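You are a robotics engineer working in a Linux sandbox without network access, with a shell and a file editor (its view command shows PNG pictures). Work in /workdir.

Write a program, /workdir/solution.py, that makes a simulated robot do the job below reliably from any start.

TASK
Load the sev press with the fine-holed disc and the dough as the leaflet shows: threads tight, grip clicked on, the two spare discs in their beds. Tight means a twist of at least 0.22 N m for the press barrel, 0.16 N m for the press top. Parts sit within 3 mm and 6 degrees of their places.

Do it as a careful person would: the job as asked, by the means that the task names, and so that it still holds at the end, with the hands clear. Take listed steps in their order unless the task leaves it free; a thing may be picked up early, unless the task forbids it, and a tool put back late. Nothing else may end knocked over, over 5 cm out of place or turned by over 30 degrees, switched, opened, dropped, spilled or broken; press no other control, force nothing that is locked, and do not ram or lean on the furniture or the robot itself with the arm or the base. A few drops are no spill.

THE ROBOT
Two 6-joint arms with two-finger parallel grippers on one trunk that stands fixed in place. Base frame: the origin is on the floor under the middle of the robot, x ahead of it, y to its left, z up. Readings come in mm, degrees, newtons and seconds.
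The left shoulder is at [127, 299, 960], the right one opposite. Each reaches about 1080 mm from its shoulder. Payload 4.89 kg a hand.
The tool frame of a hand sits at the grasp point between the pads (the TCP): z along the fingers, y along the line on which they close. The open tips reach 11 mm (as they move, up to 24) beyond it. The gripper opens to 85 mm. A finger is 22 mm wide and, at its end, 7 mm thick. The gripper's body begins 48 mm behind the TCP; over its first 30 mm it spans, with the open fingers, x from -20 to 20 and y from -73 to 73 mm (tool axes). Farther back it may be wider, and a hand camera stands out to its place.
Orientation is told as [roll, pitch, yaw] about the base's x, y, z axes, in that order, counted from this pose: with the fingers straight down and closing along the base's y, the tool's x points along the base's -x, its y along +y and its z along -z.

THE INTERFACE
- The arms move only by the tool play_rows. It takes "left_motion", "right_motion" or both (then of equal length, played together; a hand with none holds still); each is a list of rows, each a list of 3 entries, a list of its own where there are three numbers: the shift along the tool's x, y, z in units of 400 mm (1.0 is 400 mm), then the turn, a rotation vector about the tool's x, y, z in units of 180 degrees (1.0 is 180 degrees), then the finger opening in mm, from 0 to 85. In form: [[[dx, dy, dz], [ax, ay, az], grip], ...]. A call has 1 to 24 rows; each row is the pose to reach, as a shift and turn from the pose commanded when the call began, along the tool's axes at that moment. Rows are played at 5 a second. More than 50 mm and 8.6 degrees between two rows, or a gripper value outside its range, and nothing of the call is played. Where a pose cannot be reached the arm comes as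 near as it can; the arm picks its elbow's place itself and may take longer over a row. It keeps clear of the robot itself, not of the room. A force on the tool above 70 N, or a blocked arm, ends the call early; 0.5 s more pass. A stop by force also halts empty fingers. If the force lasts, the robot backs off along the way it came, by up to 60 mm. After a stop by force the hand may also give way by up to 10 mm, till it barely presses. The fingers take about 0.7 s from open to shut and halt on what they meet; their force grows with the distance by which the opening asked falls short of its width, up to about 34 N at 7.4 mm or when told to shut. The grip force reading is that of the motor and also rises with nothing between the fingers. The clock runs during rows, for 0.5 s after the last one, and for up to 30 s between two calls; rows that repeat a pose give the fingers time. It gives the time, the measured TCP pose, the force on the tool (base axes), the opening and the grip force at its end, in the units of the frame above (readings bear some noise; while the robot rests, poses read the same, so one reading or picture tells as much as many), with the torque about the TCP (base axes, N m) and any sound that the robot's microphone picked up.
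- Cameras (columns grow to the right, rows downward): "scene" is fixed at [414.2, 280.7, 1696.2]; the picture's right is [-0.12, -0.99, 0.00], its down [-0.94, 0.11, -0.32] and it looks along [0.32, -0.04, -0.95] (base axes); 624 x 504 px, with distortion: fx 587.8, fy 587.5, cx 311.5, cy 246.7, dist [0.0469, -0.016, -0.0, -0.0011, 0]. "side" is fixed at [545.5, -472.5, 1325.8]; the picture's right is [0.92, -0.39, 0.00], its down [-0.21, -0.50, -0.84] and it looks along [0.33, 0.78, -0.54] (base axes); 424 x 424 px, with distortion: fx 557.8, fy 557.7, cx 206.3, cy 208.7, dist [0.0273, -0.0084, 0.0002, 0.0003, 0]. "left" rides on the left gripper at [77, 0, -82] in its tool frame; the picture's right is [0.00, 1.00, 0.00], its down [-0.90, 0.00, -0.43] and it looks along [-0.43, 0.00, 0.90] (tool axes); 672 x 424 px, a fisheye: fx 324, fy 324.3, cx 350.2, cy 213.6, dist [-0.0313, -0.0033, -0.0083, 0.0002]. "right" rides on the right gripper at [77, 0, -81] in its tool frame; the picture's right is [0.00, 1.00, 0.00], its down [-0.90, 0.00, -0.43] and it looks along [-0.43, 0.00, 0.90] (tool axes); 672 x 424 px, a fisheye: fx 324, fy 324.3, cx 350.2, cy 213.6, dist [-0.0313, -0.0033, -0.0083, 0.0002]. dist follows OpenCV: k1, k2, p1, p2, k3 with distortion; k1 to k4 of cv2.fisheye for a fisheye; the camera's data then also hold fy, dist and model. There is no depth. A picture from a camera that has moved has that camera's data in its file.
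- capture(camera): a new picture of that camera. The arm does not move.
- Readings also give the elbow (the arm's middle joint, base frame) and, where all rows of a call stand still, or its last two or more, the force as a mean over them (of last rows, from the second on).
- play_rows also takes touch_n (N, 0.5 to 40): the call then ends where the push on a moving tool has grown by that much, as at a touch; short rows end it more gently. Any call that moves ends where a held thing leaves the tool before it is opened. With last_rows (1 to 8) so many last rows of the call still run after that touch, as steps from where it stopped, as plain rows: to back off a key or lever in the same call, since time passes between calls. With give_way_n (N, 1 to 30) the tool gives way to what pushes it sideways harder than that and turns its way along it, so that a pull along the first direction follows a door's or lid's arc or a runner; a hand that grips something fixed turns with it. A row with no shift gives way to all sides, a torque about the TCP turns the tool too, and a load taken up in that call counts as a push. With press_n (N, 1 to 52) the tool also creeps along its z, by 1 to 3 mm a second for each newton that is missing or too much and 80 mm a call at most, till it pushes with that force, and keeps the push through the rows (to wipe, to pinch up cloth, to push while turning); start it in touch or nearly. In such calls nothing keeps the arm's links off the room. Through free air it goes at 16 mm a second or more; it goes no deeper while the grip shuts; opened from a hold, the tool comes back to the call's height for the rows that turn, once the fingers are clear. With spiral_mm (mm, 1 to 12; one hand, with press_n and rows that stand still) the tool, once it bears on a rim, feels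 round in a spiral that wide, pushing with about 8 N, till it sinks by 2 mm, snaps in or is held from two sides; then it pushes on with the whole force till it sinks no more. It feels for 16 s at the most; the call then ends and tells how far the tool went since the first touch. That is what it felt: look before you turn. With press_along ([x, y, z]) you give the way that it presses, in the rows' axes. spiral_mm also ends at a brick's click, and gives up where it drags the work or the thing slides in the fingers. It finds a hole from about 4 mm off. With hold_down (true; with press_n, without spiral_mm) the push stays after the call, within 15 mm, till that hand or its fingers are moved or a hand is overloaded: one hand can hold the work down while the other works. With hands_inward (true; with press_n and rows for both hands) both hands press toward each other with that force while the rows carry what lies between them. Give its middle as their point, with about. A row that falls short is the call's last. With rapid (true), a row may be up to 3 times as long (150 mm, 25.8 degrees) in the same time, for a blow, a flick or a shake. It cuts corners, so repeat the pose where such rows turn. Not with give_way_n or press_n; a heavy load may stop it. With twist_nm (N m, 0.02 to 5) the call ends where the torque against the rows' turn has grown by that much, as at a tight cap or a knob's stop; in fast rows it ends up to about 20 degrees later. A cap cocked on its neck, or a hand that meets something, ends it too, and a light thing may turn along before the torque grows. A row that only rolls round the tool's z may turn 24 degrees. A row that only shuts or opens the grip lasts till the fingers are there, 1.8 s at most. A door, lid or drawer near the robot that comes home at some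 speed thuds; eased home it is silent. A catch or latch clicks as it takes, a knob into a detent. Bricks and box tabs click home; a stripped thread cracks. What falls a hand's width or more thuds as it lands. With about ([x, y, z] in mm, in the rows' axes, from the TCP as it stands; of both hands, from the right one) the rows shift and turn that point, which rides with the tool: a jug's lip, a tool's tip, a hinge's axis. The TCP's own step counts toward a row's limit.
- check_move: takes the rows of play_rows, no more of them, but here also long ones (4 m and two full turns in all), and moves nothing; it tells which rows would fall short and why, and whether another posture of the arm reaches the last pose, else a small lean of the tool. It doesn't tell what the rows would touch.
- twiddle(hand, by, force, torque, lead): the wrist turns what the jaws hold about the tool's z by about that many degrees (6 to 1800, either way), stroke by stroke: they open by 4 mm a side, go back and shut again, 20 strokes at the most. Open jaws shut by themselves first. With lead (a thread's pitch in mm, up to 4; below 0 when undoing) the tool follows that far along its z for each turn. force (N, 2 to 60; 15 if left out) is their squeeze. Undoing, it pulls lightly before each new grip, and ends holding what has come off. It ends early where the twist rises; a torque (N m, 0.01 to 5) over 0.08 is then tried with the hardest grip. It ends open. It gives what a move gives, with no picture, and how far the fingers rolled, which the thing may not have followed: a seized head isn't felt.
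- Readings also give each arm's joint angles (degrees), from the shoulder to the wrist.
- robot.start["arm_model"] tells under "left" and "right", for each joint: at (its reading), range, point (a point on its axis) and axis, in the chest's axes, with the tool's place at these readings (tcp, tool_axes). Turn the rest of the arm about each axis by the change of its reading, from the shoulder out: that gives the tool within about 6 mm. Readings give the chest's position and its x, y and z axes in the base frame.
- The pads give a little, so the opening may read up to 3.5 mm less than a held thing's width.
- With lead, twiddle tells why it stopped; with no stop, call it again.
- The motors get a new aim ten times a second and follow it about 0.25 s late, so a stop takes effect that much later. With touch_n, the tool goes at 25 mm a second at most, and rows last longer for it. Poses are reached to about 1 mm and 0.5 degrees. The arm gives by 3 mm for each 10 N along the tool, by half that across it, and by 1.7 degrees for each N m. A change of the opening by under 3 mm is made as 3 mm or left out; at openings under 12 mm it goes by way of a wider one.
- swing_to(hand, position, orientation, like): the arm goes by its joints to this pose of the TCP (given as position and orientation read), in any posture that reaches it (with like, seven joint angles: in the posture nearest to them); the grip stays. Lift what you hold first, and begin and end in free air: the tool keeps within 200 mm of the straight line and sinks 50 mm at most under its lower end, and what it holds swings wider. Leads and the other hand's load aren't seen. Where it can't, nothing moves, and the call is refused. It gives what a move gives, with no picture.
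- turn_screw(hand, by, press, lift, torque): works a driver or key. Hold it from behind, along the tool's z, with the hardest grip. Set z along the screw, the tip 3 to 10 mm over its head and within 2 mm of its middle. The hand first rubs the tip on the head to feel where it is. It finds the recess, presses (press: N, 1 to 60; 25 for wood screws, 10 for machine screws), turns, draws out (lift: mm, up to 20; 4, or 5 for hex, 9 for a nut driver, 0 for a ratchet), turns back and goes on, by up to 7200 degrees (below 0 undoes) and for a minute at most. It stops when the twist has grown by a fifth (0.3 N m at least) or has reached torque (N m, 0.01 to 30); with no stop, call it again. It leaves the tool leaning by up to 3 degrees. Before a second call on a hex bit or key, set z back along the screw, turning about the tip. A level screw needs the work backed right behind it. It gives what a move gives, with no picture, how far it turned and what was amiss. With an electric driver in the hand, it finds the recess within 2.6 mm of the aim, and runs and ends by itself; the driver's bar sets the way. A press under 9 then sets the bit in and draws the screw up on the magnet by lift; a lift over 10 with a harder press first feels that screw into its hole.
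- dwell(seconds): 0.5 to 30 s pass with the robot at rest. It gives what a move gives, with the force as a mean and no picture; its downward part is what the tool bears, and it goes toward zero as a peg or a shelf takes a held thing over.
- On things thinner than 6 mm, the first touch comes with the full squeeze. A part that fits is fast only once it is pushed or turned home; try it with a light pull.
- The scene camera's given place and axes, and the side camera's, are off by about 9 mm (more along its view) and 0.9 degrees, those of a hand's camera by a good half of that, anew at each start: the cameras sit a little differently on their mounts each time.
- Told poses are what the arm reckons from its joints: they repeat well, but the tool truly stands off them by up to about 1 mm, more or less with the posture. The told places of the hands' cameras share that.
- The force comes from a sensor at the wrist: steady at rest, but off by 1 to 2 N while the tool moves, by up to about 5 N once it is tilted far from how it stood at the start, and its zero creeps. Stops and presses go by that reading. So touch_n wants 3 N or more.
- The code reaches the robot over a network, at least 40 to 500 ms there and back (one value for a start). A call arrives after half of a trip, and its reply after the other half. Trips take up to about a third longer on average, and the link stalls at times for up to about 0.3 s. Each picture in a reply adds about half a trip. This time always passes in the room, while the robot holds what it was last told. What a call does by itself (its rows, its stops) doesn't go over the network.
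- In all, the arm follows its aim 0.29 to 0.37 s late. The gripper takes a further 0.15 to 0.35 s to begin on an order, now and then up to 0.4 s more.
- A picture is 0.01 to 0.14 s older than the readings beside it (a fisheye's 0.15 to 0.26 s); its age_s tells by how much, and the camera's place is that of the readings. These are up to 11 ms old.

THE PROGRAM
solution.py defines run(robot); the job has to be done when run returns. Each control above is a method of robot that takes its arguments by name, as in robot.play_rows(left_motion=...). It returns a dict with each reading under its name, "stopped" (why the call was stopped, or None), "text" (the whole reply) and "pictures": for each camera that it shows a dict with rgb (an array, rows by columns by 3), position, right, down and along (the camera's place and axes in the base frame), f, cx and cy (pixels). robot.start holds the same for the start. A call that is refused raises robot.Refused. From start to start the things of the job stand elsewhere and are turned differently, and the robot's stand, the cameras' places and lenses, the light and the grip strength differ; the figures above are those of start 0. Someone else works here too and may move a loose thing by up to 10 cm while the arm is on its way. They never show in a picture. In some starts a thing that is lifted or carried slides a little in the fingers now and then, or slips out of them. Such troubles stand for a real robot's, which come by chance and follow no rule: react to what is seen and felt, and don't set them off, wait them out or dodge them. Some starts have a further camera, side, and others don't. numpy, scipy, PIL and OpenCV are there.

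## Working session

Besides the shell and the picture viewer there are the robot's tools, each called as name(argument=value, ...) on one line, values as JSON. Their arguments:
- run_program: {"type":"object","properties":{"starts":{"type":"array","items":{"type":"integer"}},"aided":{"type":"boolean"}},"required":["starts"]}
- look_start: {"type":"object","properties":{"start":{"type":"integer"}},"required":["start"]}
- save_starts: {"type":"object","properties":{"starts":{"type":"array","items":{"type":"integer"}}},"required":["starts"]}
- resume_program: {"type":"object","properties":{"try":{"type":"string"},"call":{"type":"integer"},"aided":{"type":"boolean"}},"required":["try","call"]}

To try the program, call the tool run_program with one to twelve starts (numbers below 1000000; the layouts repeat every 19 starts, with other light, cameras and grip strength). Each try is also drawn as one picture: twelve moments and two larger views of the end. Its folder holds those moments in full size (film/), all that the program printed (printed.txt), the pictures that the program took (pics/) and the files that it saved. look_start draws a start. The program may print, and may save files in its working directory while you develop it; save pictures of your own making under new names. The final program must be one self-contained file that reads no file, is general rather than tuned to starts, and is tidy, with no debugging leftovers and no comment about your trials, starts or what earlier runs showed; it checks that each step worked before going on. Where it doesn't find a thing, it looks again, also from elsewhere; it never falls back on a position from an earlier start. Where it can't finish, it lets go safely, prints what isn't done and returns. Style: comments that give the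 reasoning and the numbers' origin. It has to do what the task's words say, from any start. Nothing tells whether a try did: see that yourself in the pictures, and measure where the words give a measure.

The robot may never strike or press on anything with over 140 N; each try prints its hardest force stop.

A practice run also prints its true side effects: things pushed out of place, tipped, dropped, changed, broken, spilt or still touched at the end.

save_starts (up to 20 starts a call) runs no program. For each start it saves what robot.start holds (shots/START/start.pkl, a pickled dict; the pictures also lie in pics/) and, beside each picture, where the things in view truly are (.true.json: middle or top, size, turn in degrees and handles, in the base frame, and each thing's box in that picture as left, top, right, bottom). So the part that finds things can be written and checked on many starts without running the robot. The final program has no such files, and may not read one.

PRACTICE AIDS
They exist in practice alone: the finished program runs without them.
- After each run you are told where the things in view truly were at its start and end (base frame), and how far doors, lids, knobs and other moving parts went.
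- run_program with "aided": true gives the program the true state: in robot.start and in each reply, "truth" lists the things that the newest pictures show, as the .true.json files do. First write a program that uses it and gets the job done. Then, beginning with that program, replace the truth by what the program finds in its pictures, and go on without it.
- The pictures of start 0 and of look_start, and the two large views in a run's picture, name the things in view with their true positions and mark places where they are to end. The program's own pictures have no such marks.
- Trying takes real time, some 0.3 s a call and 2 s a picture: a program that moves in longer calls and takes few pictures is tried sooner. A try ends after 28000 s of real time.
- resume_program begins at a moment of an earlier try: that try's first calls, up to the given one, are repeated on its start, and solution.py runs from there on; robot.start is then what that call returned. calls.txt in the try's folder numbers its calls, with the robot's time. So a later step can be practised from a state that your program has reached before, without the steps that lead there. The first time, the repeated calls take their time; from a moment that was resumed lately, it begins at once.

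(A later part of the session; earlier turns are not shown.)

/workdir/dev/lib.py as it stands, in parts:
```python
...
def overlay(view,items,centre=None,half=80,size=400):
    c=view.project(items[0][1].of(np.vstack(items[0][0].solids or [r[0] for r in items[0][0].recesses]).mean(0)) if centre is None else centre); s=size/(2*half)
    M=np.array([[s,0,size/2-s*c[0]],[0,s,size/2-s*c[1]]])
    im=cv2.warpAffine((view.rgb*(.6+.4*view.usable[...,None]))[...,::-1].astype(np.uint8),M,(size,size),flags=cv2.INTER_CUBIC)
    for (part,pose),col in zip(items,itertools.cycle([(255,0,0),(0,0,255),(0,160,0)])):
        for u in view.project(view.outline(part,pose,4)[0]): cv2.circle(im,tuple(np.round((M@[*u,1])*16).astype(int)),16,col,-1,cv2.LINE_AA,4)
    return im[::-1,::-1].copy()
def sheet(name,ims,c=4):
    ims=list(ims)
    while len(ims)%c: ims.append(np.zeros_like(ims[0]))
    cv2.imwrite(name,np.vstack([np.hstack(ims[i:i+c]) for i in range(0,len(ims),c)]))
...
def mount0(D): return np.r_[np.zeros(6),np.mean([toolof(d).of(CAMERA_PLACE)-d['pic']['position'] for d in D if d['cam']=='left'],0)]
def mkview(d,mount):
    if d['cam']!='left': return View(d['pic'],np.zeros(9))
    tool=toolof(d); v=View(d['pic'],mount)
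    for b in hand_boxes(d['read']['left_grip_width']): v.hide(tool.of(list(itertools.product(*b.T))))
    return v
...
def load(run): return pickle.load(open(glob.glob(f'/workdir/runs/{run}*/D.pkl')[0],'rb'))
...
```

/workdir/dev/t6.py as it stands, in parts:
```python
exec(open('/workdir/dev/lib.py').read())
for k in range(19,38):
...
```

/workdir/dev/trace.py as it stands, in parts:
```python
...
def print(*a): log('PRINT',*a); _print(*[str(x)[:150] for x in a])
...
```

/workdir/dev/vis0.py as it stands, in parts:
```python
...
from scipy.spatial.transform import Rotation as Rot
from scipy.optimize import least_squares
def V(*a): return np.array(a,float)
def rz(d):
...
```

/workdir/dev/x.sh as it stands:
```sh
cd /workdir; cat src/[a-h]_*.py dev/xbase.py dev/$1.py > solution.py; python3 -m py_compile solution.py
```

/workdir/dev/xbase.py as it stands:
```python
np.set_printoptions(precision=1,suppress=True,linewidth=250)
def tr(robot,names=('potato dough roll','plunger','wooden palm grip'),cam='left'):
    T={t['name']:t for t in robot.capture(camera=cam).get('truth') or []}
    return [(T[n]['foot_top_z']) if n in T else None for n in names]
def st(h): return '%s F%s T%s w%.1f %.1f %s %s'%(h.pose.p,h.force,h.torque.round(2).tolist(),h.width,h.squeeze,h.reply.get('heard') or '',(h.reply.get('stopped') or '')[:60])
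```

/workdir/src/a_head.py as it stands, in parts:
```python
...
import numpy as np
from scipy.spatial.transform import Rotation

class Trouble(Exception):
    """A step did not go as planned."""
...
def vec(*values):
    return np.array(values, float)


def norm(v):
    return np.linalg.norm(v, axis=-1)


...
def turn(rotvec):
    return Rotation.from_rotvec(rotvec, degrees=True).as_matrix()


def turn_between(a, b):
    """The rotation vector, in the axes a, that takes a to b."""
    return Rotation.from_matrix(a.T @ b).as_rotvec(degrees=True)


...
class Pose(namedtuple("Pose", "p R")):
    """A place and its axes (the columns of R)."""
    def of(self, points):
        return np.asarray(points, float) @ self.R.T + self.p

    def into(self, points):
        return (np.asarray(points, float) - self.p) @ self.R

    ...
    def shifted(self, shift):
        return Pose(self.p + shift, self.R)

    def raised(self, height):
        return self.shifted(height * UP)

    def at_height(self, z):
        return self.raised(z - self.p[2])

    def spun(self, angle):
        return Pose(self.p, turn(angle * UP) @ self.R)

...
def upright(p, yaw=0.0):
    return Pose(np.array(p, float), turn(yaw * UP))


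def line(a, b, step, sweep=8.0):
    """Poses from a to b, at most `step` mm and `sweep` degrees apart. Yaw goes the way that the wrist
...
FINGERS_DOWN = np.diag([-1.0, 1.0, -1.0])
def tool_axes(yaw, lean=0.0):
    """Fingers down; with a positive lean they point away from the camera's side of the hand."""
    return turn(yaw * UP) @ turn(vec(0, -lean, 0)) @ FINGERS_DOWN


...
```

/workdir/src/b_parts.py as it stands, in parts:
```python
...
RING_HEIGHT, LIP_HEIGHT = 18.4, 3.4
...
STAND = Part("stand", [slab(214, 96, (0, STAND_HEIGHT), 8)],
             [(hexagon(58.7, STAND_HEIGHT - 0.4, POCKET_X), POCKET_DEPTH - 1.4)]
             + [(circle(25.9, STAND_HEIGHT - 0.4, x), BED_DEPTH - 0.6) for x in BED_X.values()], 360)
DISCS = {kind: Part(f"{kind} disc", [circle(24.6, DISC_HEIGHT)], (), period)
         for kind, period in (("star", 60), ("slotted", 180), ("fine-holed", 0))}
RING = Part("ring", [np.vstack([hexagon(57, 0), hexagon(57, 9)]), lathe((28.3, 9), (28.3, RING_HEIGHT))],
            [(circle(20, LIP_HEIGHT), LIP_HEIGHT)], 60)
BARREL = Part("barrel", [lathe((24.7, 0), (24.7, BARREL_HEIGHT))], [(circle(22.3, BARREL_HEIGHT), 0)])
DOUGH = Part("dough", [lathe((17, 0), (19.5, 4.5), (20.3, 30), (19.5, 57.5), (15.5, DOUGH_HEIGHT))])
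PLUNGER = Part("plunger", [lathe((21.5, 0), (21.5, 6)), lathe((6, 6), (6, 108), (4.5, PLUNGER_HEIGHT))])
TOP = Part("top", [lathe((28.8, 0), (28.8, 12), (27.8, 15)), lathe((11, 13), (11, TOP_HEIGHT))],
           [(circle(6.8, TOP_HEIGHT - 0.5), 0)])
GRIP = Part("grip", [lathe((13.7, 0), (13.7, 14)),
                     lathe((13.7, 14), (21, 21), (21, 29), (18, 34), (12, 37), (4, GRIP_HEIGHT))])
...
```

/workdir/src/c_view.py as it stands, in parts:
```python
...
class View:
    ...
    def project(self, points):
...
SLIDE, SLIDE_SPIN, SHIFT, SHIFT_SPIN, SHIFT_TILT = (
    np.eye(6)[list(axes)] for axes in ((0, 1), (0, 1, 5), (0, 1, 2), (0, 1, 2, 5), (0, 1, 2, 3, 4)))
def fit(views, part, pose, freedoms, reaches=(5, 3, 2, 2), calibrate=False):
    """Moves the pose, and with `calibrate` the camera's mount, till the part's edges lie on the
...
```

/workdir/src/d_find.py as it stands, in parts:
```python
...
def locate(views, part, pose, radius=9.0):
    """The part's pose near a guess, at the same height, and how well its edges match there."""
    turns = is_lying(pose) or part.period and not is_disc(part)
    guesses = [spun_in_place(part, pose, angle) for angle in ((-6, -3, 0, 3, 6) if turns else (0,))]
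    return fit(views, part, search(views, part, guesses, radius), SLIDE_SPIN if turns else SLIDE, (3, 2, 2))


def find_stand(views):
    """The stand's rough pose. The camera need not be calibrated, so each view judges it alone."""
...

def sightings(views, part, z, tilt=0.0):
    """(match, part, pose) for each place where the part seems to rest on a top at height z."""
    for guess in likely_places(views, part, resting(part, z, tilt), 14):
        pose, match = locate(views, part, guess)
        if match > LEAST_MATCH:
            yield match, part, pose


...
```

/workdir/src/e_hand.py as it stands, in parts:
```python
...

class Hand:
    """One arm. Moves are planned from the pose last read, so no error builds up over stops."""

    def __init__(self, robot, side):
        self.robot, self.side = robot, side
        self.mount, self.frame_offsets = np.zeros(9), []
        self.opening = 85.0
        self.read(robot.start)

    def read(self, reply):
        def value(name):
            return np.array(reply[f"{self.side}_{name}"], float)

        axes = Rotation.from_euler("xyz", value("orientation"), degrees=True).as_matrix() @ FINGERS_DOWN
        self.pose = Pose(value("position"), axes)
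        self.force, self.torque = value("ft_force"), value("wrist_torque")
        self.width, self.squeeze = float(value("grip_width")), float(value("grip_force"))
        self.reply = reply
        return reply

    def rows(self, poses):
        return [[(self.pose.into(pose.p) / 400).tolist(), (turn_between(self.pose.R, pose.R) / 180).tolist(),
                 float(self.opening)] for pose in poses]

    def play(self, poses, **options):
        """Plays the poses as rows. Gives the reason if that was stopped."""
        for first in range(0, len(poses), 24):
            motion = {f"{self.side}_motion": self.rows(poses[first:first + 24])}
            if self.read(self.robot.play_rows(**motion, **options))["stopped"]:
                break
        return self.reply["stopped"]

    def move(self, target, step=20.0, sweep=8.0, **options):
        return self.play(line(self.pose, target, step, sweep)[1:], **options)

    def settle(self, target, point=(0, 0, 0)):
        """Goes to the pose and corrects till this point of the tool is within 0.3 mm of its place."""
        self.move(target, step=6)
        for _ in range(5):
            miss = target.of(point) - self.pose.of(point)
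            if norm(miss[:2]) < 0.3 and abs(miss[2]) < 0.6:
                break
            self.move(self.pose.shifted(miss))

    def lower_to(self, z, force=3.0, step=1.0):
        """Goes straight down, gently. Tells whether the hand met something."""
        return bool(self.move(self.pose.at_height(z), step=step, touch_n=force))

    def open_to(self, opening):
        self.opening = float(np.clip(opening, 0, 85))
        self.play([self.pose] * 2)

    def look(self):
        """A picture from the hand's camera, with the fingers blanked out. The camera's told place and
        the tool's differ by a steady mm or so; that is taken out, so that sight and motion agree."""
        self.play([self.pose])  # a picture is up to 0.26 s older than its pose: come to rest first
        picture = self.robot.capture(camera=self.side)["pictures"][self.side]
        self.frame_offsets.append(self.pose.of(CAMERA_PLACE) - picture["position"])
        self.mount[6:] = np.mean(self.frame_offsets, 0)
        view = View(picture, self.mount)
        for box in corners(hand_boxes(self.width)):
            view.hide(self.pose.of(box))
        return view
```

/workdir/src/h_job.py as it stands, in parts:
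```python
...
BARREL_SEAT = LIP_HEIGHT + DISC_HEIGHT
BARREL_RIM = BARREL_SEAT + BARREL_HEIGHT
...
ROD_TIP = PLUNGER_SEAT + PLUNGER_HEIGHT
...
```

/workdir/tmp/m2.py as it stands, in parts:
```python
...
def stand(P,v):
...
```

resume_program(try="019_start24", call=446)

```text
start 24: the program ran to its end; ended at 810 s after 56 calls; force stops 0; side effects: none; picture: runs/025_start24/film.png
truly, at the start (base frame, mm): sev press stand middle [864.0, 233.0, 754.0], turned -100.0 degrees; six-sided ring middle [727.0, 374.0, 749.0], turned -38.0 degrees; fine-holed disc middle [750.0, 190.0, 761.0], turned -90.0 degrees; potato dough roll middle [972.0, 155.0, 770.0], turned 102.0 degrees; plunger middle [925.0, 431.0, 795.0], turned 21.0 degrees; star disc middle [749.0, 112.0, 761.0], turned -90.0 degrees; slotted disc middle [750.0, 268.0, 761.0], turned -90.0 degrees; press barrel middle [723.0, 462.0, 792.0], turned 166.0 degrees; press top middle [820.0, 403.0, 753.0], turned 97.0 degrees; wooden palm grip middle [812.0, 41.0, 759.0], turned -86.0 degrees
truly, at the end (base frame, mm): sev press stand middle [864.0, 233.0, 754.0], turned -100.0 degrees; six-sided ring middle [875.0, 293.0, 770.0], turned -44.0 degrees; plunger middle [875.0, 293.0, 882.0], turned 25.0 degrees; star disc middle [863.0, 227.0, 765.0], turned -100.0 degrees; slotted disc middle [850.0, 166.0, 767.0], turned -100.0 degrees; press barrel middle [875.0, 293.0, 820.0], turned 151.0 degrees; press top middle [875.0, 293.0, 874.0], turned 111.0 degrees; wooden palm grip middle [874.0, 293.0, 943.0], turned -87.0 degrees; disc board middle [750.0, 190.0, 750.0], turned -90.0 degrees; steel saucer middle [907.0, 50.0, 745.0], turned 180.0 degrees; sev press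 leaflet middle [1120.0, 234.0, 873.0], turned -92.0 degrees; folded blue t-shirt middle [873.0, -175.0, 750.0], turned -91.0 degrees; folded blue t-shirt middle [875.0, -178.0, 771.0], turned -89.0 degrees; orange t-shirt middle [1114.0, -161.0, 773.0], its own corners (two of the hem, then the upper outer ends) [[1035.0, -168.0, 741.0], [1107.0, -157.0, 741.0], [1165.0, -260.0, 741.0], [1060.0, -85.0, 741.0]], the middle of its top edge [1199.0, -184.0, 745.0], 20% lying open
[0. 0. 0.] read [-0.5  0.4  0.5] cam [-0.5  0.4  0.5] seen [ 1.25 -0.48] 0.99
[0.3 0.  0. ] read [0.1 1.  0.6] cam [0.24 1.19 0.41] seen [ 1.33 -0.37] 1.0
[0.6 0.  0. ] read [0.1 1.  0.6] cam [0.24 1.19 0.41] seen [ 1.28 -0.42] 1.0
[0.3 0.  0. ] read [0.1 1.  0.6] cam [0.25 1.19 0.41] seen [ 1.27 -0.42] 1.0
[0. 0. 0.] read [0.1 1.  0.6] cam [0.24 1.19 0.41] seen [ 1.29 -0.37] 0.99
[0.  0.3 0. ] read [0.1 1.  0.6] cam [0.25 1.19 0.41] seen [ 1.28 -0.39] 0.99
[0.  0.6 0. ] read [-0.2  1.5  0.4] cam [-0.32  1.71  0.3 ] seen [ 1.25 -0.26] 1.0
[0.  0.3 0. ] read [-0.2  1.6  0.5] cam [-0.33  1.71  0.3 ] seen [ 1.22 -0.3 ] 1.0
[0. 0. 0.] read [-0.3  1.6  0.5] cam [-0.32  1.71  0.3 ] seen [ 1.19 -0.32] 1.0
[0.  0.  0.3] read [-0.2  1.6  0.5] cam [-0.32  1.71  0.4 ] seen [ 1.24 -0.24] 1.0
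[0. 0. 0.] read [-0.3  1.6  0.5] cam [-0.33  1.71  0.3 ] seen [ 1.21 -0.3 ] 1.0
[ 0.  0. -3.] read [-0.8  0.8 -2.6] cam [-1.12  0.91 -2.5 ] seen [ 1.07 -0.13] 0.99
[0. 0. 0.] read [-0.8  0.7  0.1] cam [-0.9  0.7  0.1] seen [ 1.27 -0.47] 1.0
[0.1 0.  0. ] read [-0.8  0.7  0. ] cam [-0.91  0.69  0.09] seen [ 1.28 -0.48] 1.0
[0. 0. 0.] read [-0.8  0.7  0. ] cam [-0.9   0.69  0.09] seen [ 1.29 -0.47] 1.0
[0.  0.1 0. ] read [-0.8  0.7  0. ] cam [-0.91  0.69  0.09] seen [ 1.3  -0.44] 1.0
[0. 0. 0.] read [-0.8  0.7  0.1] cam [-0.91  0.69  0.09] seen [ 1.23 -0.44] 1.0
```

```bash
cd /workdir && cat > dev/x5.py <<'E'
def run(robot):
    h=Hand(robot,'left'); h.opening=85
    h.move(h.pose.raised(60)); h.move(Pose(vec(700,150,1020),tool_axes(0)))
    rng=np.random.default_rng(0)
    for k in range(12):
        T=Pose(vec(rng.uniform(650,850),rng.uniform(50,120),rng.uniform(830,950)),tool_axes(rng.uniform(-100,100)))
        h.move(T.raised(20)); o=[]
        back=[vec(0,1.5,3),vec(0,0,3),vec(0,3,3)][k%3]
        aim=T
        for i in range(4):
            h.play(line(h.pose,aim.shifted(back),6)[1:]+[aim.shifted(back),aim.shifted(back/2),aim])
            o.append(h.pose.p-T.p); aim=h.pose.shifted(T.p-h.pose.p)
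        h.lower_to(T.p[2]-10); o.append(h.pose.p-T.p)
        print(k%3,*o,round(180-h.pose.tilt,1))
E
sh dev/x.sh x5
```

```text
(no output)
```

resume_program(try="019_start24", call=446)

```text
start 24: the program ran to its end; ended at 919 s after 74 calls; force stops 0; side effects: none; picture: runs/026_start24/film.png
truly, at the start (base frame, mm): sev press stand middle [864.0, 233.0, 754.0], turned -100.0 degrees; six-sided ring middle [727.0, 374.0, 749.0], turned -38.0 degrees; fine-holed disc middle [750.0, 190.0, 761.0], turned -90.0 degrees; potato dough roll middle [972.0, 155.0, 770.0], turned 102.0 degrees; plunger middle [925.0, 431.0, 795.0], turned 21.0 degrees; star disc middle [749.0, 112.0, 761.0], turned -90.0 degrees; slotted disc middle [750.0, 268.0, 761.0], turned -90.0 degrees; press barrel middle [723.0, 462.0, 792.0], turned 166.0 degrees; press top middle [820.0, 403.0, 753.0], turned 97.0 degrees; wooden palm grip middle [812.0, 41.0, 759.0], turned -86.0 degrees
truly, at the end (base frame, mm): sev press stand middle [864.0, 233.0, 754.0], turned -100.0 degrees; six-sided ring middle [875.0, 293.0, 770.0], turned -44.0 degrees; plunger middle [875.0, 293.0, 882.0], turned 25.0 degrees; star disc middle [863.0, 227.0, 765.0], turned -100.0 degrees; slotted disc middle [850.0, 166.0, 767.0], turned -100.0 degrees; press barrel middle [875.0, 293.0, 820.0], turned 151.0 degrees; press top middle [875.0, 293.0, 874.0], turned 111.0 degrees; wooden palm grip middle [874.0, 293.0, 943.0], turned -87.0 degrees; disc board middle [750.0, 190.0, 750.0], turned -90.0 degrees; steel saucer middle [907.0, 50.0, 745.0], turned 180.0 degrees; folded blue t-shirt middle [873.0, -175.0, 750.0], turned -91.0 degrees; folded blue t-shirt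 middle [875.0, -178.0, 771.0], turned -89.0 degrees; sev press leaflet middle [1120.0, 234.0, 873.0], turned -92.0 degrees
0 [-0.3  0.3 -0.5] [0.3 0.2 0.8] [ 0.1  0.2 -0.4] [ 0.2  0.1 -0. ] [  0.2  -0.1 -10.1] 0.3
1 [ 0.  -0.3 -0.3] [-0.8  0.2 -0.2] [0.6 0.3 0.1] [-0.3 -0.6  0.1] [ -0.3  -0.6 -10. ] 0.1
2 [ 0.2  0.6 -0.1] [-0.4 -0.1  0.1] [-0.1 -0.1 -0.3] [0.5 0.4 0.8] [ -0.   -0.5 -10.5] 0.2
0 [ 0.6 -0.3  0.4] [0.  0.4 0. ] [-0.7 -0.7 -0.3] [0.2 0.2 0.2] [  0.1  -0.1 -10.3] 0.1
1 [-0.   0.1 -0.8] [-0.1 -0.2  0.8] [-0.  -0.1 -0.6] [-0.1 -0.1  0.1] [-0.1 -0.2 -9.7] 0.1
2 [-0.3 -0.4  0.2] [-0.2 -0.1 -0.1] [-0.1 -0.1  0. ] [-0.2  0.2 -0.6] [ 0.1  0.4 -9.2] 0.3
0 [ 0.6 -0.5  0.1] [-0.3  0.5  0.4] [ 0.3 -0.3 -0.1] [0.6 0.1 0.4] [  0.4   0.1 -10.4] 0.1
1 [ 0.4  0.1 -0.2] [-0.2 -0.3 -0.1] [0.3 0.3 0.2] [-0.5 -0.4  0.2] [ -0.4  -0.4 -10.1] 0.2
2 [ 0.2 -0.1 -0.3] [ 0.4 -0.3  0.4] [-0.3  0.1 -0.1] [ 0.1  0.2 -0.2] [  0.1   0.1 -10.3] 0.2
0 [-0.4 -0.3 -0.1] [0.2 0.3 0.3] [0.3 0.2 0.2] [-0.4 -0.7 -0.1] [ -0.7  -0.6 -10.3] 0.4
1 [ 0.4 -0.4 -0.5] [-0.2  0.5  0.1] [ 0.4 -0.3  0.1] [-0.4  0.3  0.1] [-0.2  0.2 -9.9] 0.1
2 [-0.3 -0.   0.3] [-0.  -0.1  0.3] [ 0.3 -0.2 -0.5] [ 0.2  0.1 -0.1] [-0.   0.4 -9.7] 0.1
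```

```bash
cd /workdir
python3 - <<'E'
s=open('dev/lib.py').read()
s=s.replace("""def mkview(d,mount):
""","""def mkview(d,mount=None):
    if 'png' in d['pic']: d['pic']['rgb']=cv2.imdecode(d['pic'].pop('png'),1)
    if mount is None: mount=d['mount'].copy()
""")
s+="""
PARTS={p.name:p for p in [STAND,*DISCS.values(),RING,BARREL,DOUGH,PLUNGER,TOP,GRIP]}
TN={'ring':'six-sided ring','barrel':'press barrel','dough':'potato dough roll','top':'press top','grip':'wooden palm grip','stand':'sev press stand'}
"""
open('dev/lib.py','w').write(s)
E
cat > dev/t7.py <<'E'
exec(open('/workdir/dev/lib.py').read())
D=load('019_start24'); ims=[]
for idx,name,x in (((12,13),'star disc',6),((16,17),'slotted disc',68),((24,25),'fine-holed disc',None),((7,9),'star disc',6)):
    vs=[mkview(D[i],D[12]['mount']) for i in idx]; P={k:Pose(*v) for k,v in D[25]['poses'].items()}
    seat=P['stand']@upright((x,0,24)) if x else P['ring'].raised(LIP_HEIGHT)
    p,m=fit(vs,PARTS[name],seat,SHIFT_TILT); print(name,p.p-seat.p,p.tilt,m)
    ims+=[overlay(v,[(PARTS[name],seat)],half=90,size=330) for v in vs]
sheet('tmp/a.png',ims,4)
E
python3 dev/t7.py
```

```text
star disc [0.28 0.65 0.1 ] 0.6660478778905774 0.9956331877729258
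slotted disc [-0.82  1.2   2.39] 4.2003965052214705 0.9956521739130435
fine-holed disc [-0.31  0.05  0.66] 2.160222733494576 0.7991071428571429
star disc [1.28 0.12 0.  ] 4.730598560294946 0.6769911504424779
```

View /workdir/tmp/a.png

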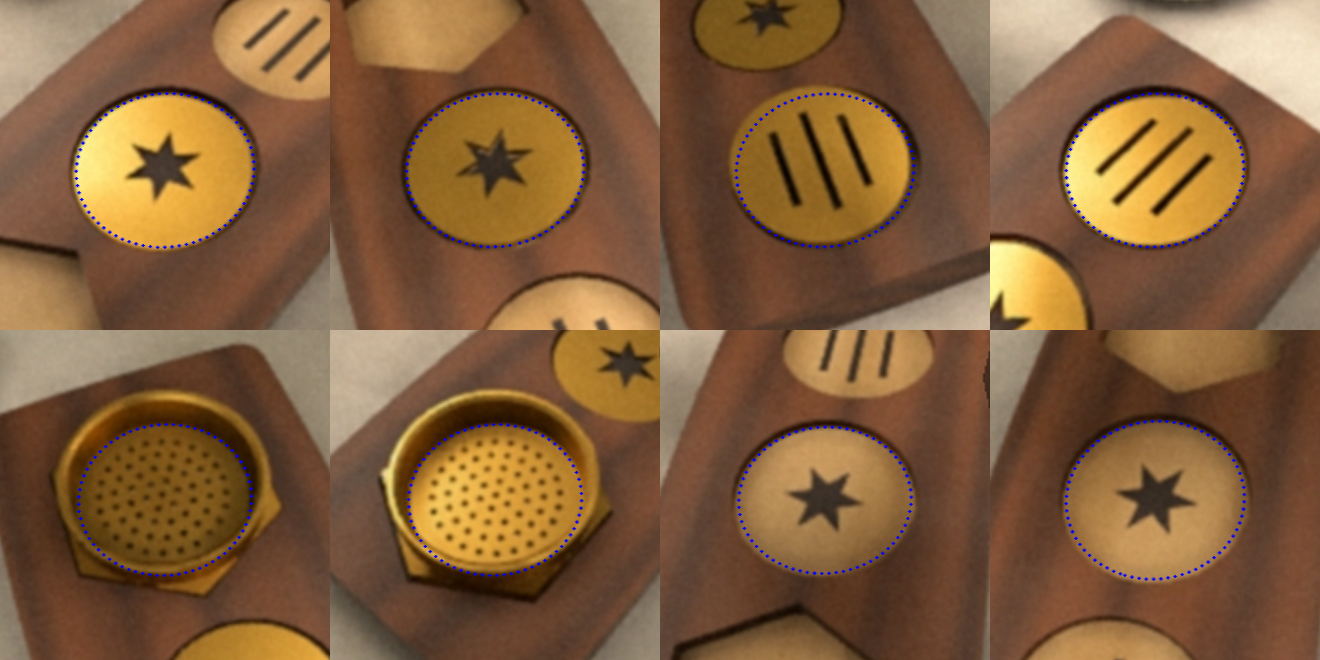

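```bash
cd /workdir && cat > dev/t7.py <<'E'
exec(open('/workdir/dev/lib.py').read())
D=load('019_start24'); ims=[]
for idx,name,z in (((20,21),'ring',0),((28,29),'barrel',BARREL_SEAT),((37,38),'barrel',BARREL_SEAT),((41,42),'barrel',BARREL_SEAT),((45,46),'top',BARREL_RIM-11),((49,50),'grip',ROD_TIP-26)):
    vs=[mkview(D[i]) for i in idx]; P={k:Pose(*v) for k,v in D[45]['poses'].items()}
    seat=P['ring'].raised(z)
    p,m=fit(vs,PARTS[name],seat,SHIFT); print(name,p.p-seat.p,p.tilt,m)
    ims+=[overlay(v,[(PARTS[name],p)],half=110,size=330) for v in vs]
sheet('tmp/a.png',ims,4)
E
python3 dev/t7.py
```

```text
ring [-0.5  -0.79 -0.17] 1.9090959104164224e-06 0.6864406779661016
barrel [-0.2  -0.11  0.34] 1.9090959104164224e-06 0.8363970588235294
barrel [-0.19 -0.18  0.59] 1.9090959104164224e-06 0.793040293040293
barrel [-0.1   0.02  0.73] 1.9090959104164224e-06 0.7942583732057417
top [-0.48 -0.25 -0.67] 1.9090959104164224e-06 0.6782006920415224
grip [ 0.16 -0.32  0.19] 1.9090959104164224e-06 0.8924731182795699
```

View /workdir/tmp/a.png

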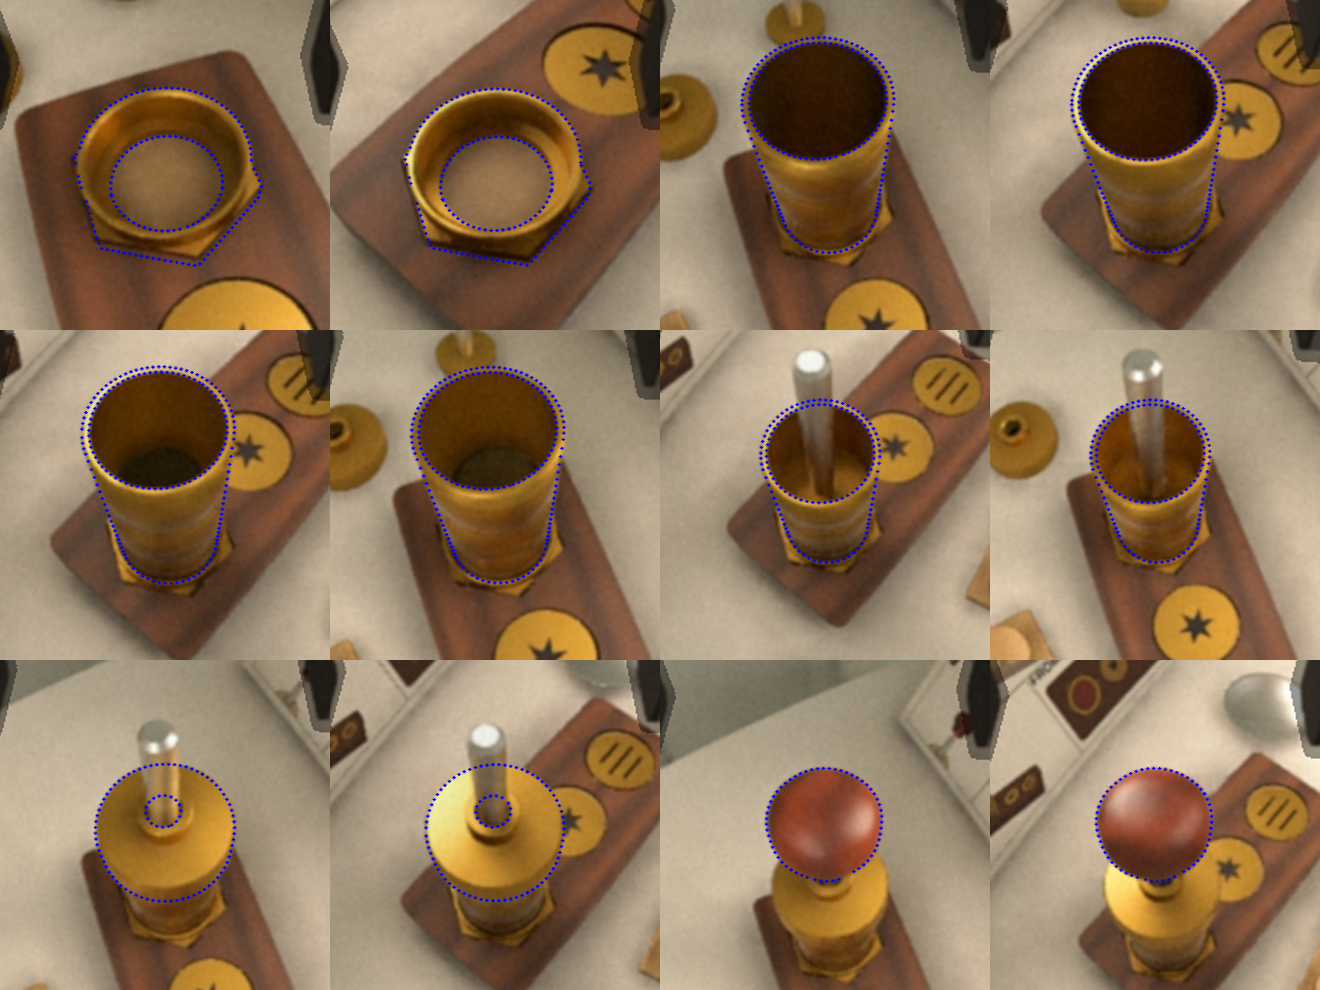

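```bash
cd /workdir && mkdir -p old && cp -r src old/src1 && python3 - <<'E'
import re
def sub(path,a,b,n=1):
    s=open(path).read(); assert s.count(a)>=1,(path,a); open(path,'w').write(s.replace(a,b,n))
def between(path,a,b,new):
    s=open(path).read(); i=s.index(a); j=s.index(b,i) if b else len(s); open(path,'w').write(s[:i]+new+s[j:])
open('dev/ed.py','w').write('''def sub(path,a,b,n=1):
    path='/workdir/src/'+path+'.py' if '/' not in path else path
    s=open(path).read(); assert s.count(a)>=1,(path,a); open(path,'w').write(s.replace(a,b,n))
def between(path,a,b,new):
    path='/workdir/src/'+path+'.py' if '/' not in path else path
    s=open(path).read(); i=s.index(a); j=s.index(b,i) if b else len(s); open(path,'w').write(s[:i]+new+s[j:])
''')
exec(open('dev/ed.py').read())
between('e_hand','class Hand:','    def lower_to','''class Hand:
    """One arm. Rows count from the pose last commanded, the aim. A free move ends some 0.3 mm off it,
    by chance, so the aim is reckoned on and only nudged by the readings. After a stop, or where the
    two disagree, it is taken from the reading."""

    def __init__(self, robot, side):
        self.robot, self.side = robot, side
        self.mount, self.frame_offsets = np.zeros(9), []
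        self.opening, self.sounds = 85.0, []
        self.read(robot.start)

    def read(self, reply, aim=None):
        def value(name):
            return np.array(reply[f"{self.side}_{name}"], float)

        axes = Rotation.from_euler("xyz", value("orientation"), degrees=True).as_matrix() @ FINGERS_DOWN
        self.pose = self.aim = Pose(value("position"), axes)
        self.force, self.torque = value("ft_force"), value("wrist_torque")
        self.width, self.squeeze = float(value("grip_width")), float(value("grip_force"))
        self.stopped = reply.get("stopped")
        if reply.get("heard"):
            self.sounds.append(str(reply["heard"]))
        if aim and not self.stopped:
            shift, twist = self.pose.p - aim.p, turn_between(aim.R, axes)
            if norm(shift) < 1.4 and norm(twist) < 0.8:
                self.aim = Pose(aim.p + 0.15 * shift, aim.R @ turn(0.15 * twist))

    def rows(self, poses):
        return [[(self.aim.into(pose.p) / 400).tolist(), (turn_between(self.aim.R, pose.R) / 180).tolist(),
                 float(self.opening)] for pose in poses]

    def play(self, poses, **options):
        """Plays the poses as rows. Gives the reason if that was stopped."""
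        for first in range(0, len(poses), 24):
            batch = poses[first:first + 24]
            self.read(self.robot.play_rows(**{f"{self.side}_motion": self.rows(batch)}, **options), batch[-1])
            if self.stopped:
                break
        return self.stopped

    def move(self, target, step=20.0, sweep=8.0, **options):
        return self.play(line(self.aim, target, step, sweep)[1:], **options)

    def settle(self, target, point=(0, 0, 0), within=0.7):
        """Goes to the pose, and does so anew till this point of the tool ends near enough to its place."""
        self.move(target, step=6)
        for _ in range(5):
            if norm((target.of(point) - self.pose.of(point))[:2]) < within:
                break
            self.play([target.shifted(vec(0, 0.8, 1.5))] * 2 + [target])

''')
sub('e_hand','self.move(self.pose.at_height(z), step=step','self.move(self.aim.at_height(z), step=step')
sub('e_hand','self.play([self.pose] * 2)','self.play([self.aim] * 2)')
sub('e_hand','self.play([self.pose])  #','self.play([self.aim])  #')
sub('e_hand','''    def open_to(''','''    def lift(self, height, step=5.0):
        return self.move(self.aim.raised(height), step=step)

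    def open_to(''')
sub('d_find','''def sightings(''','''def calibrate_roughly(views, stand):
    """Finds the stand in each view alone, and then the one pose and camera mount that explain them all."""
    marks, seen = STAND.solids[0][::16], []
    for view in views:
        alone, match = fit([view], STAND, locate([view], STAND, stand, 30)[0], np.eye(6))
        if match > 0.7:
            seen.append((view, view.project(alone.of(marks))))
    if len(seen) < 4:
        raise Trouble("too few views show the stand")

    def misses(guess):
        views[0].mount[:6] = guess[4:]
        pose = stand.shifted(guess[:3]).spun(guess[3])
        return np.r_[np.ravel([view.project(pose.of(marks)) - pixels for view, pixels in seen]), guess[4:] / 10]

    best = least_squares(misses, np.zeros(10), loss="soft_l1").x
    views[0].mount[:6] = best[4:]
    return fit(views, STAND, stand.shifted(best[:3]).spun(best[3]), SHIFT_SPIN, calibrate=True)


def sightings(''')
sub('a_head','from scipy.spatial','from scipy.optimize import least_squares\nfrom scipy.spatial')
E
cat > dev/t8.py <<'E'
exec(open('/workdir/dev/lib.py').read())
import time
for run in ('019_start27','019_start24','019_start20'):
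    D=load(run); m=np.r_[np.zeros(6),D[6]['mount'][6:]]
    vs=[mkview(d,m) for d in D[:7]]; t=time.time()
    s=find_stand(vs[:4]); p,ma=calibrate_roughly(vs,s); print(run,p.p,p.yaw,ma,m,time.time()-t,D[0]['truth']['sev press stand']['centre'])
E
python3 dev/t8.py
```

```text
019_start27 [812.1  223.97 739.86] -100.06252788435974 0.9789972899728997 [ 1.55  4.14  0.22 -0.79  0.13 -0.56 -0.43 -1.38  0.17] 2.854823112487793 [812.0, 225.0, 754.0]
019_start24 [863.18 231.64 738.58] -100.29218079373193 0.972280701754386 [-8.53 -2.92 -8.94 -0.17  0.01  0.49 -0.72  0.74  0.14] 2.548856019973755 [864.0, 233.0, 754.0]
019_start20 [830.58 294.77 740.83] -90.99554127335335 0.9641211323238973 [ 1.   -0.81  1.31  0.14 -0.24  0.08 -1.3  -1.17  0.2 ] 2.6098368167877197 [831.0, 295.0, 754.0]
```

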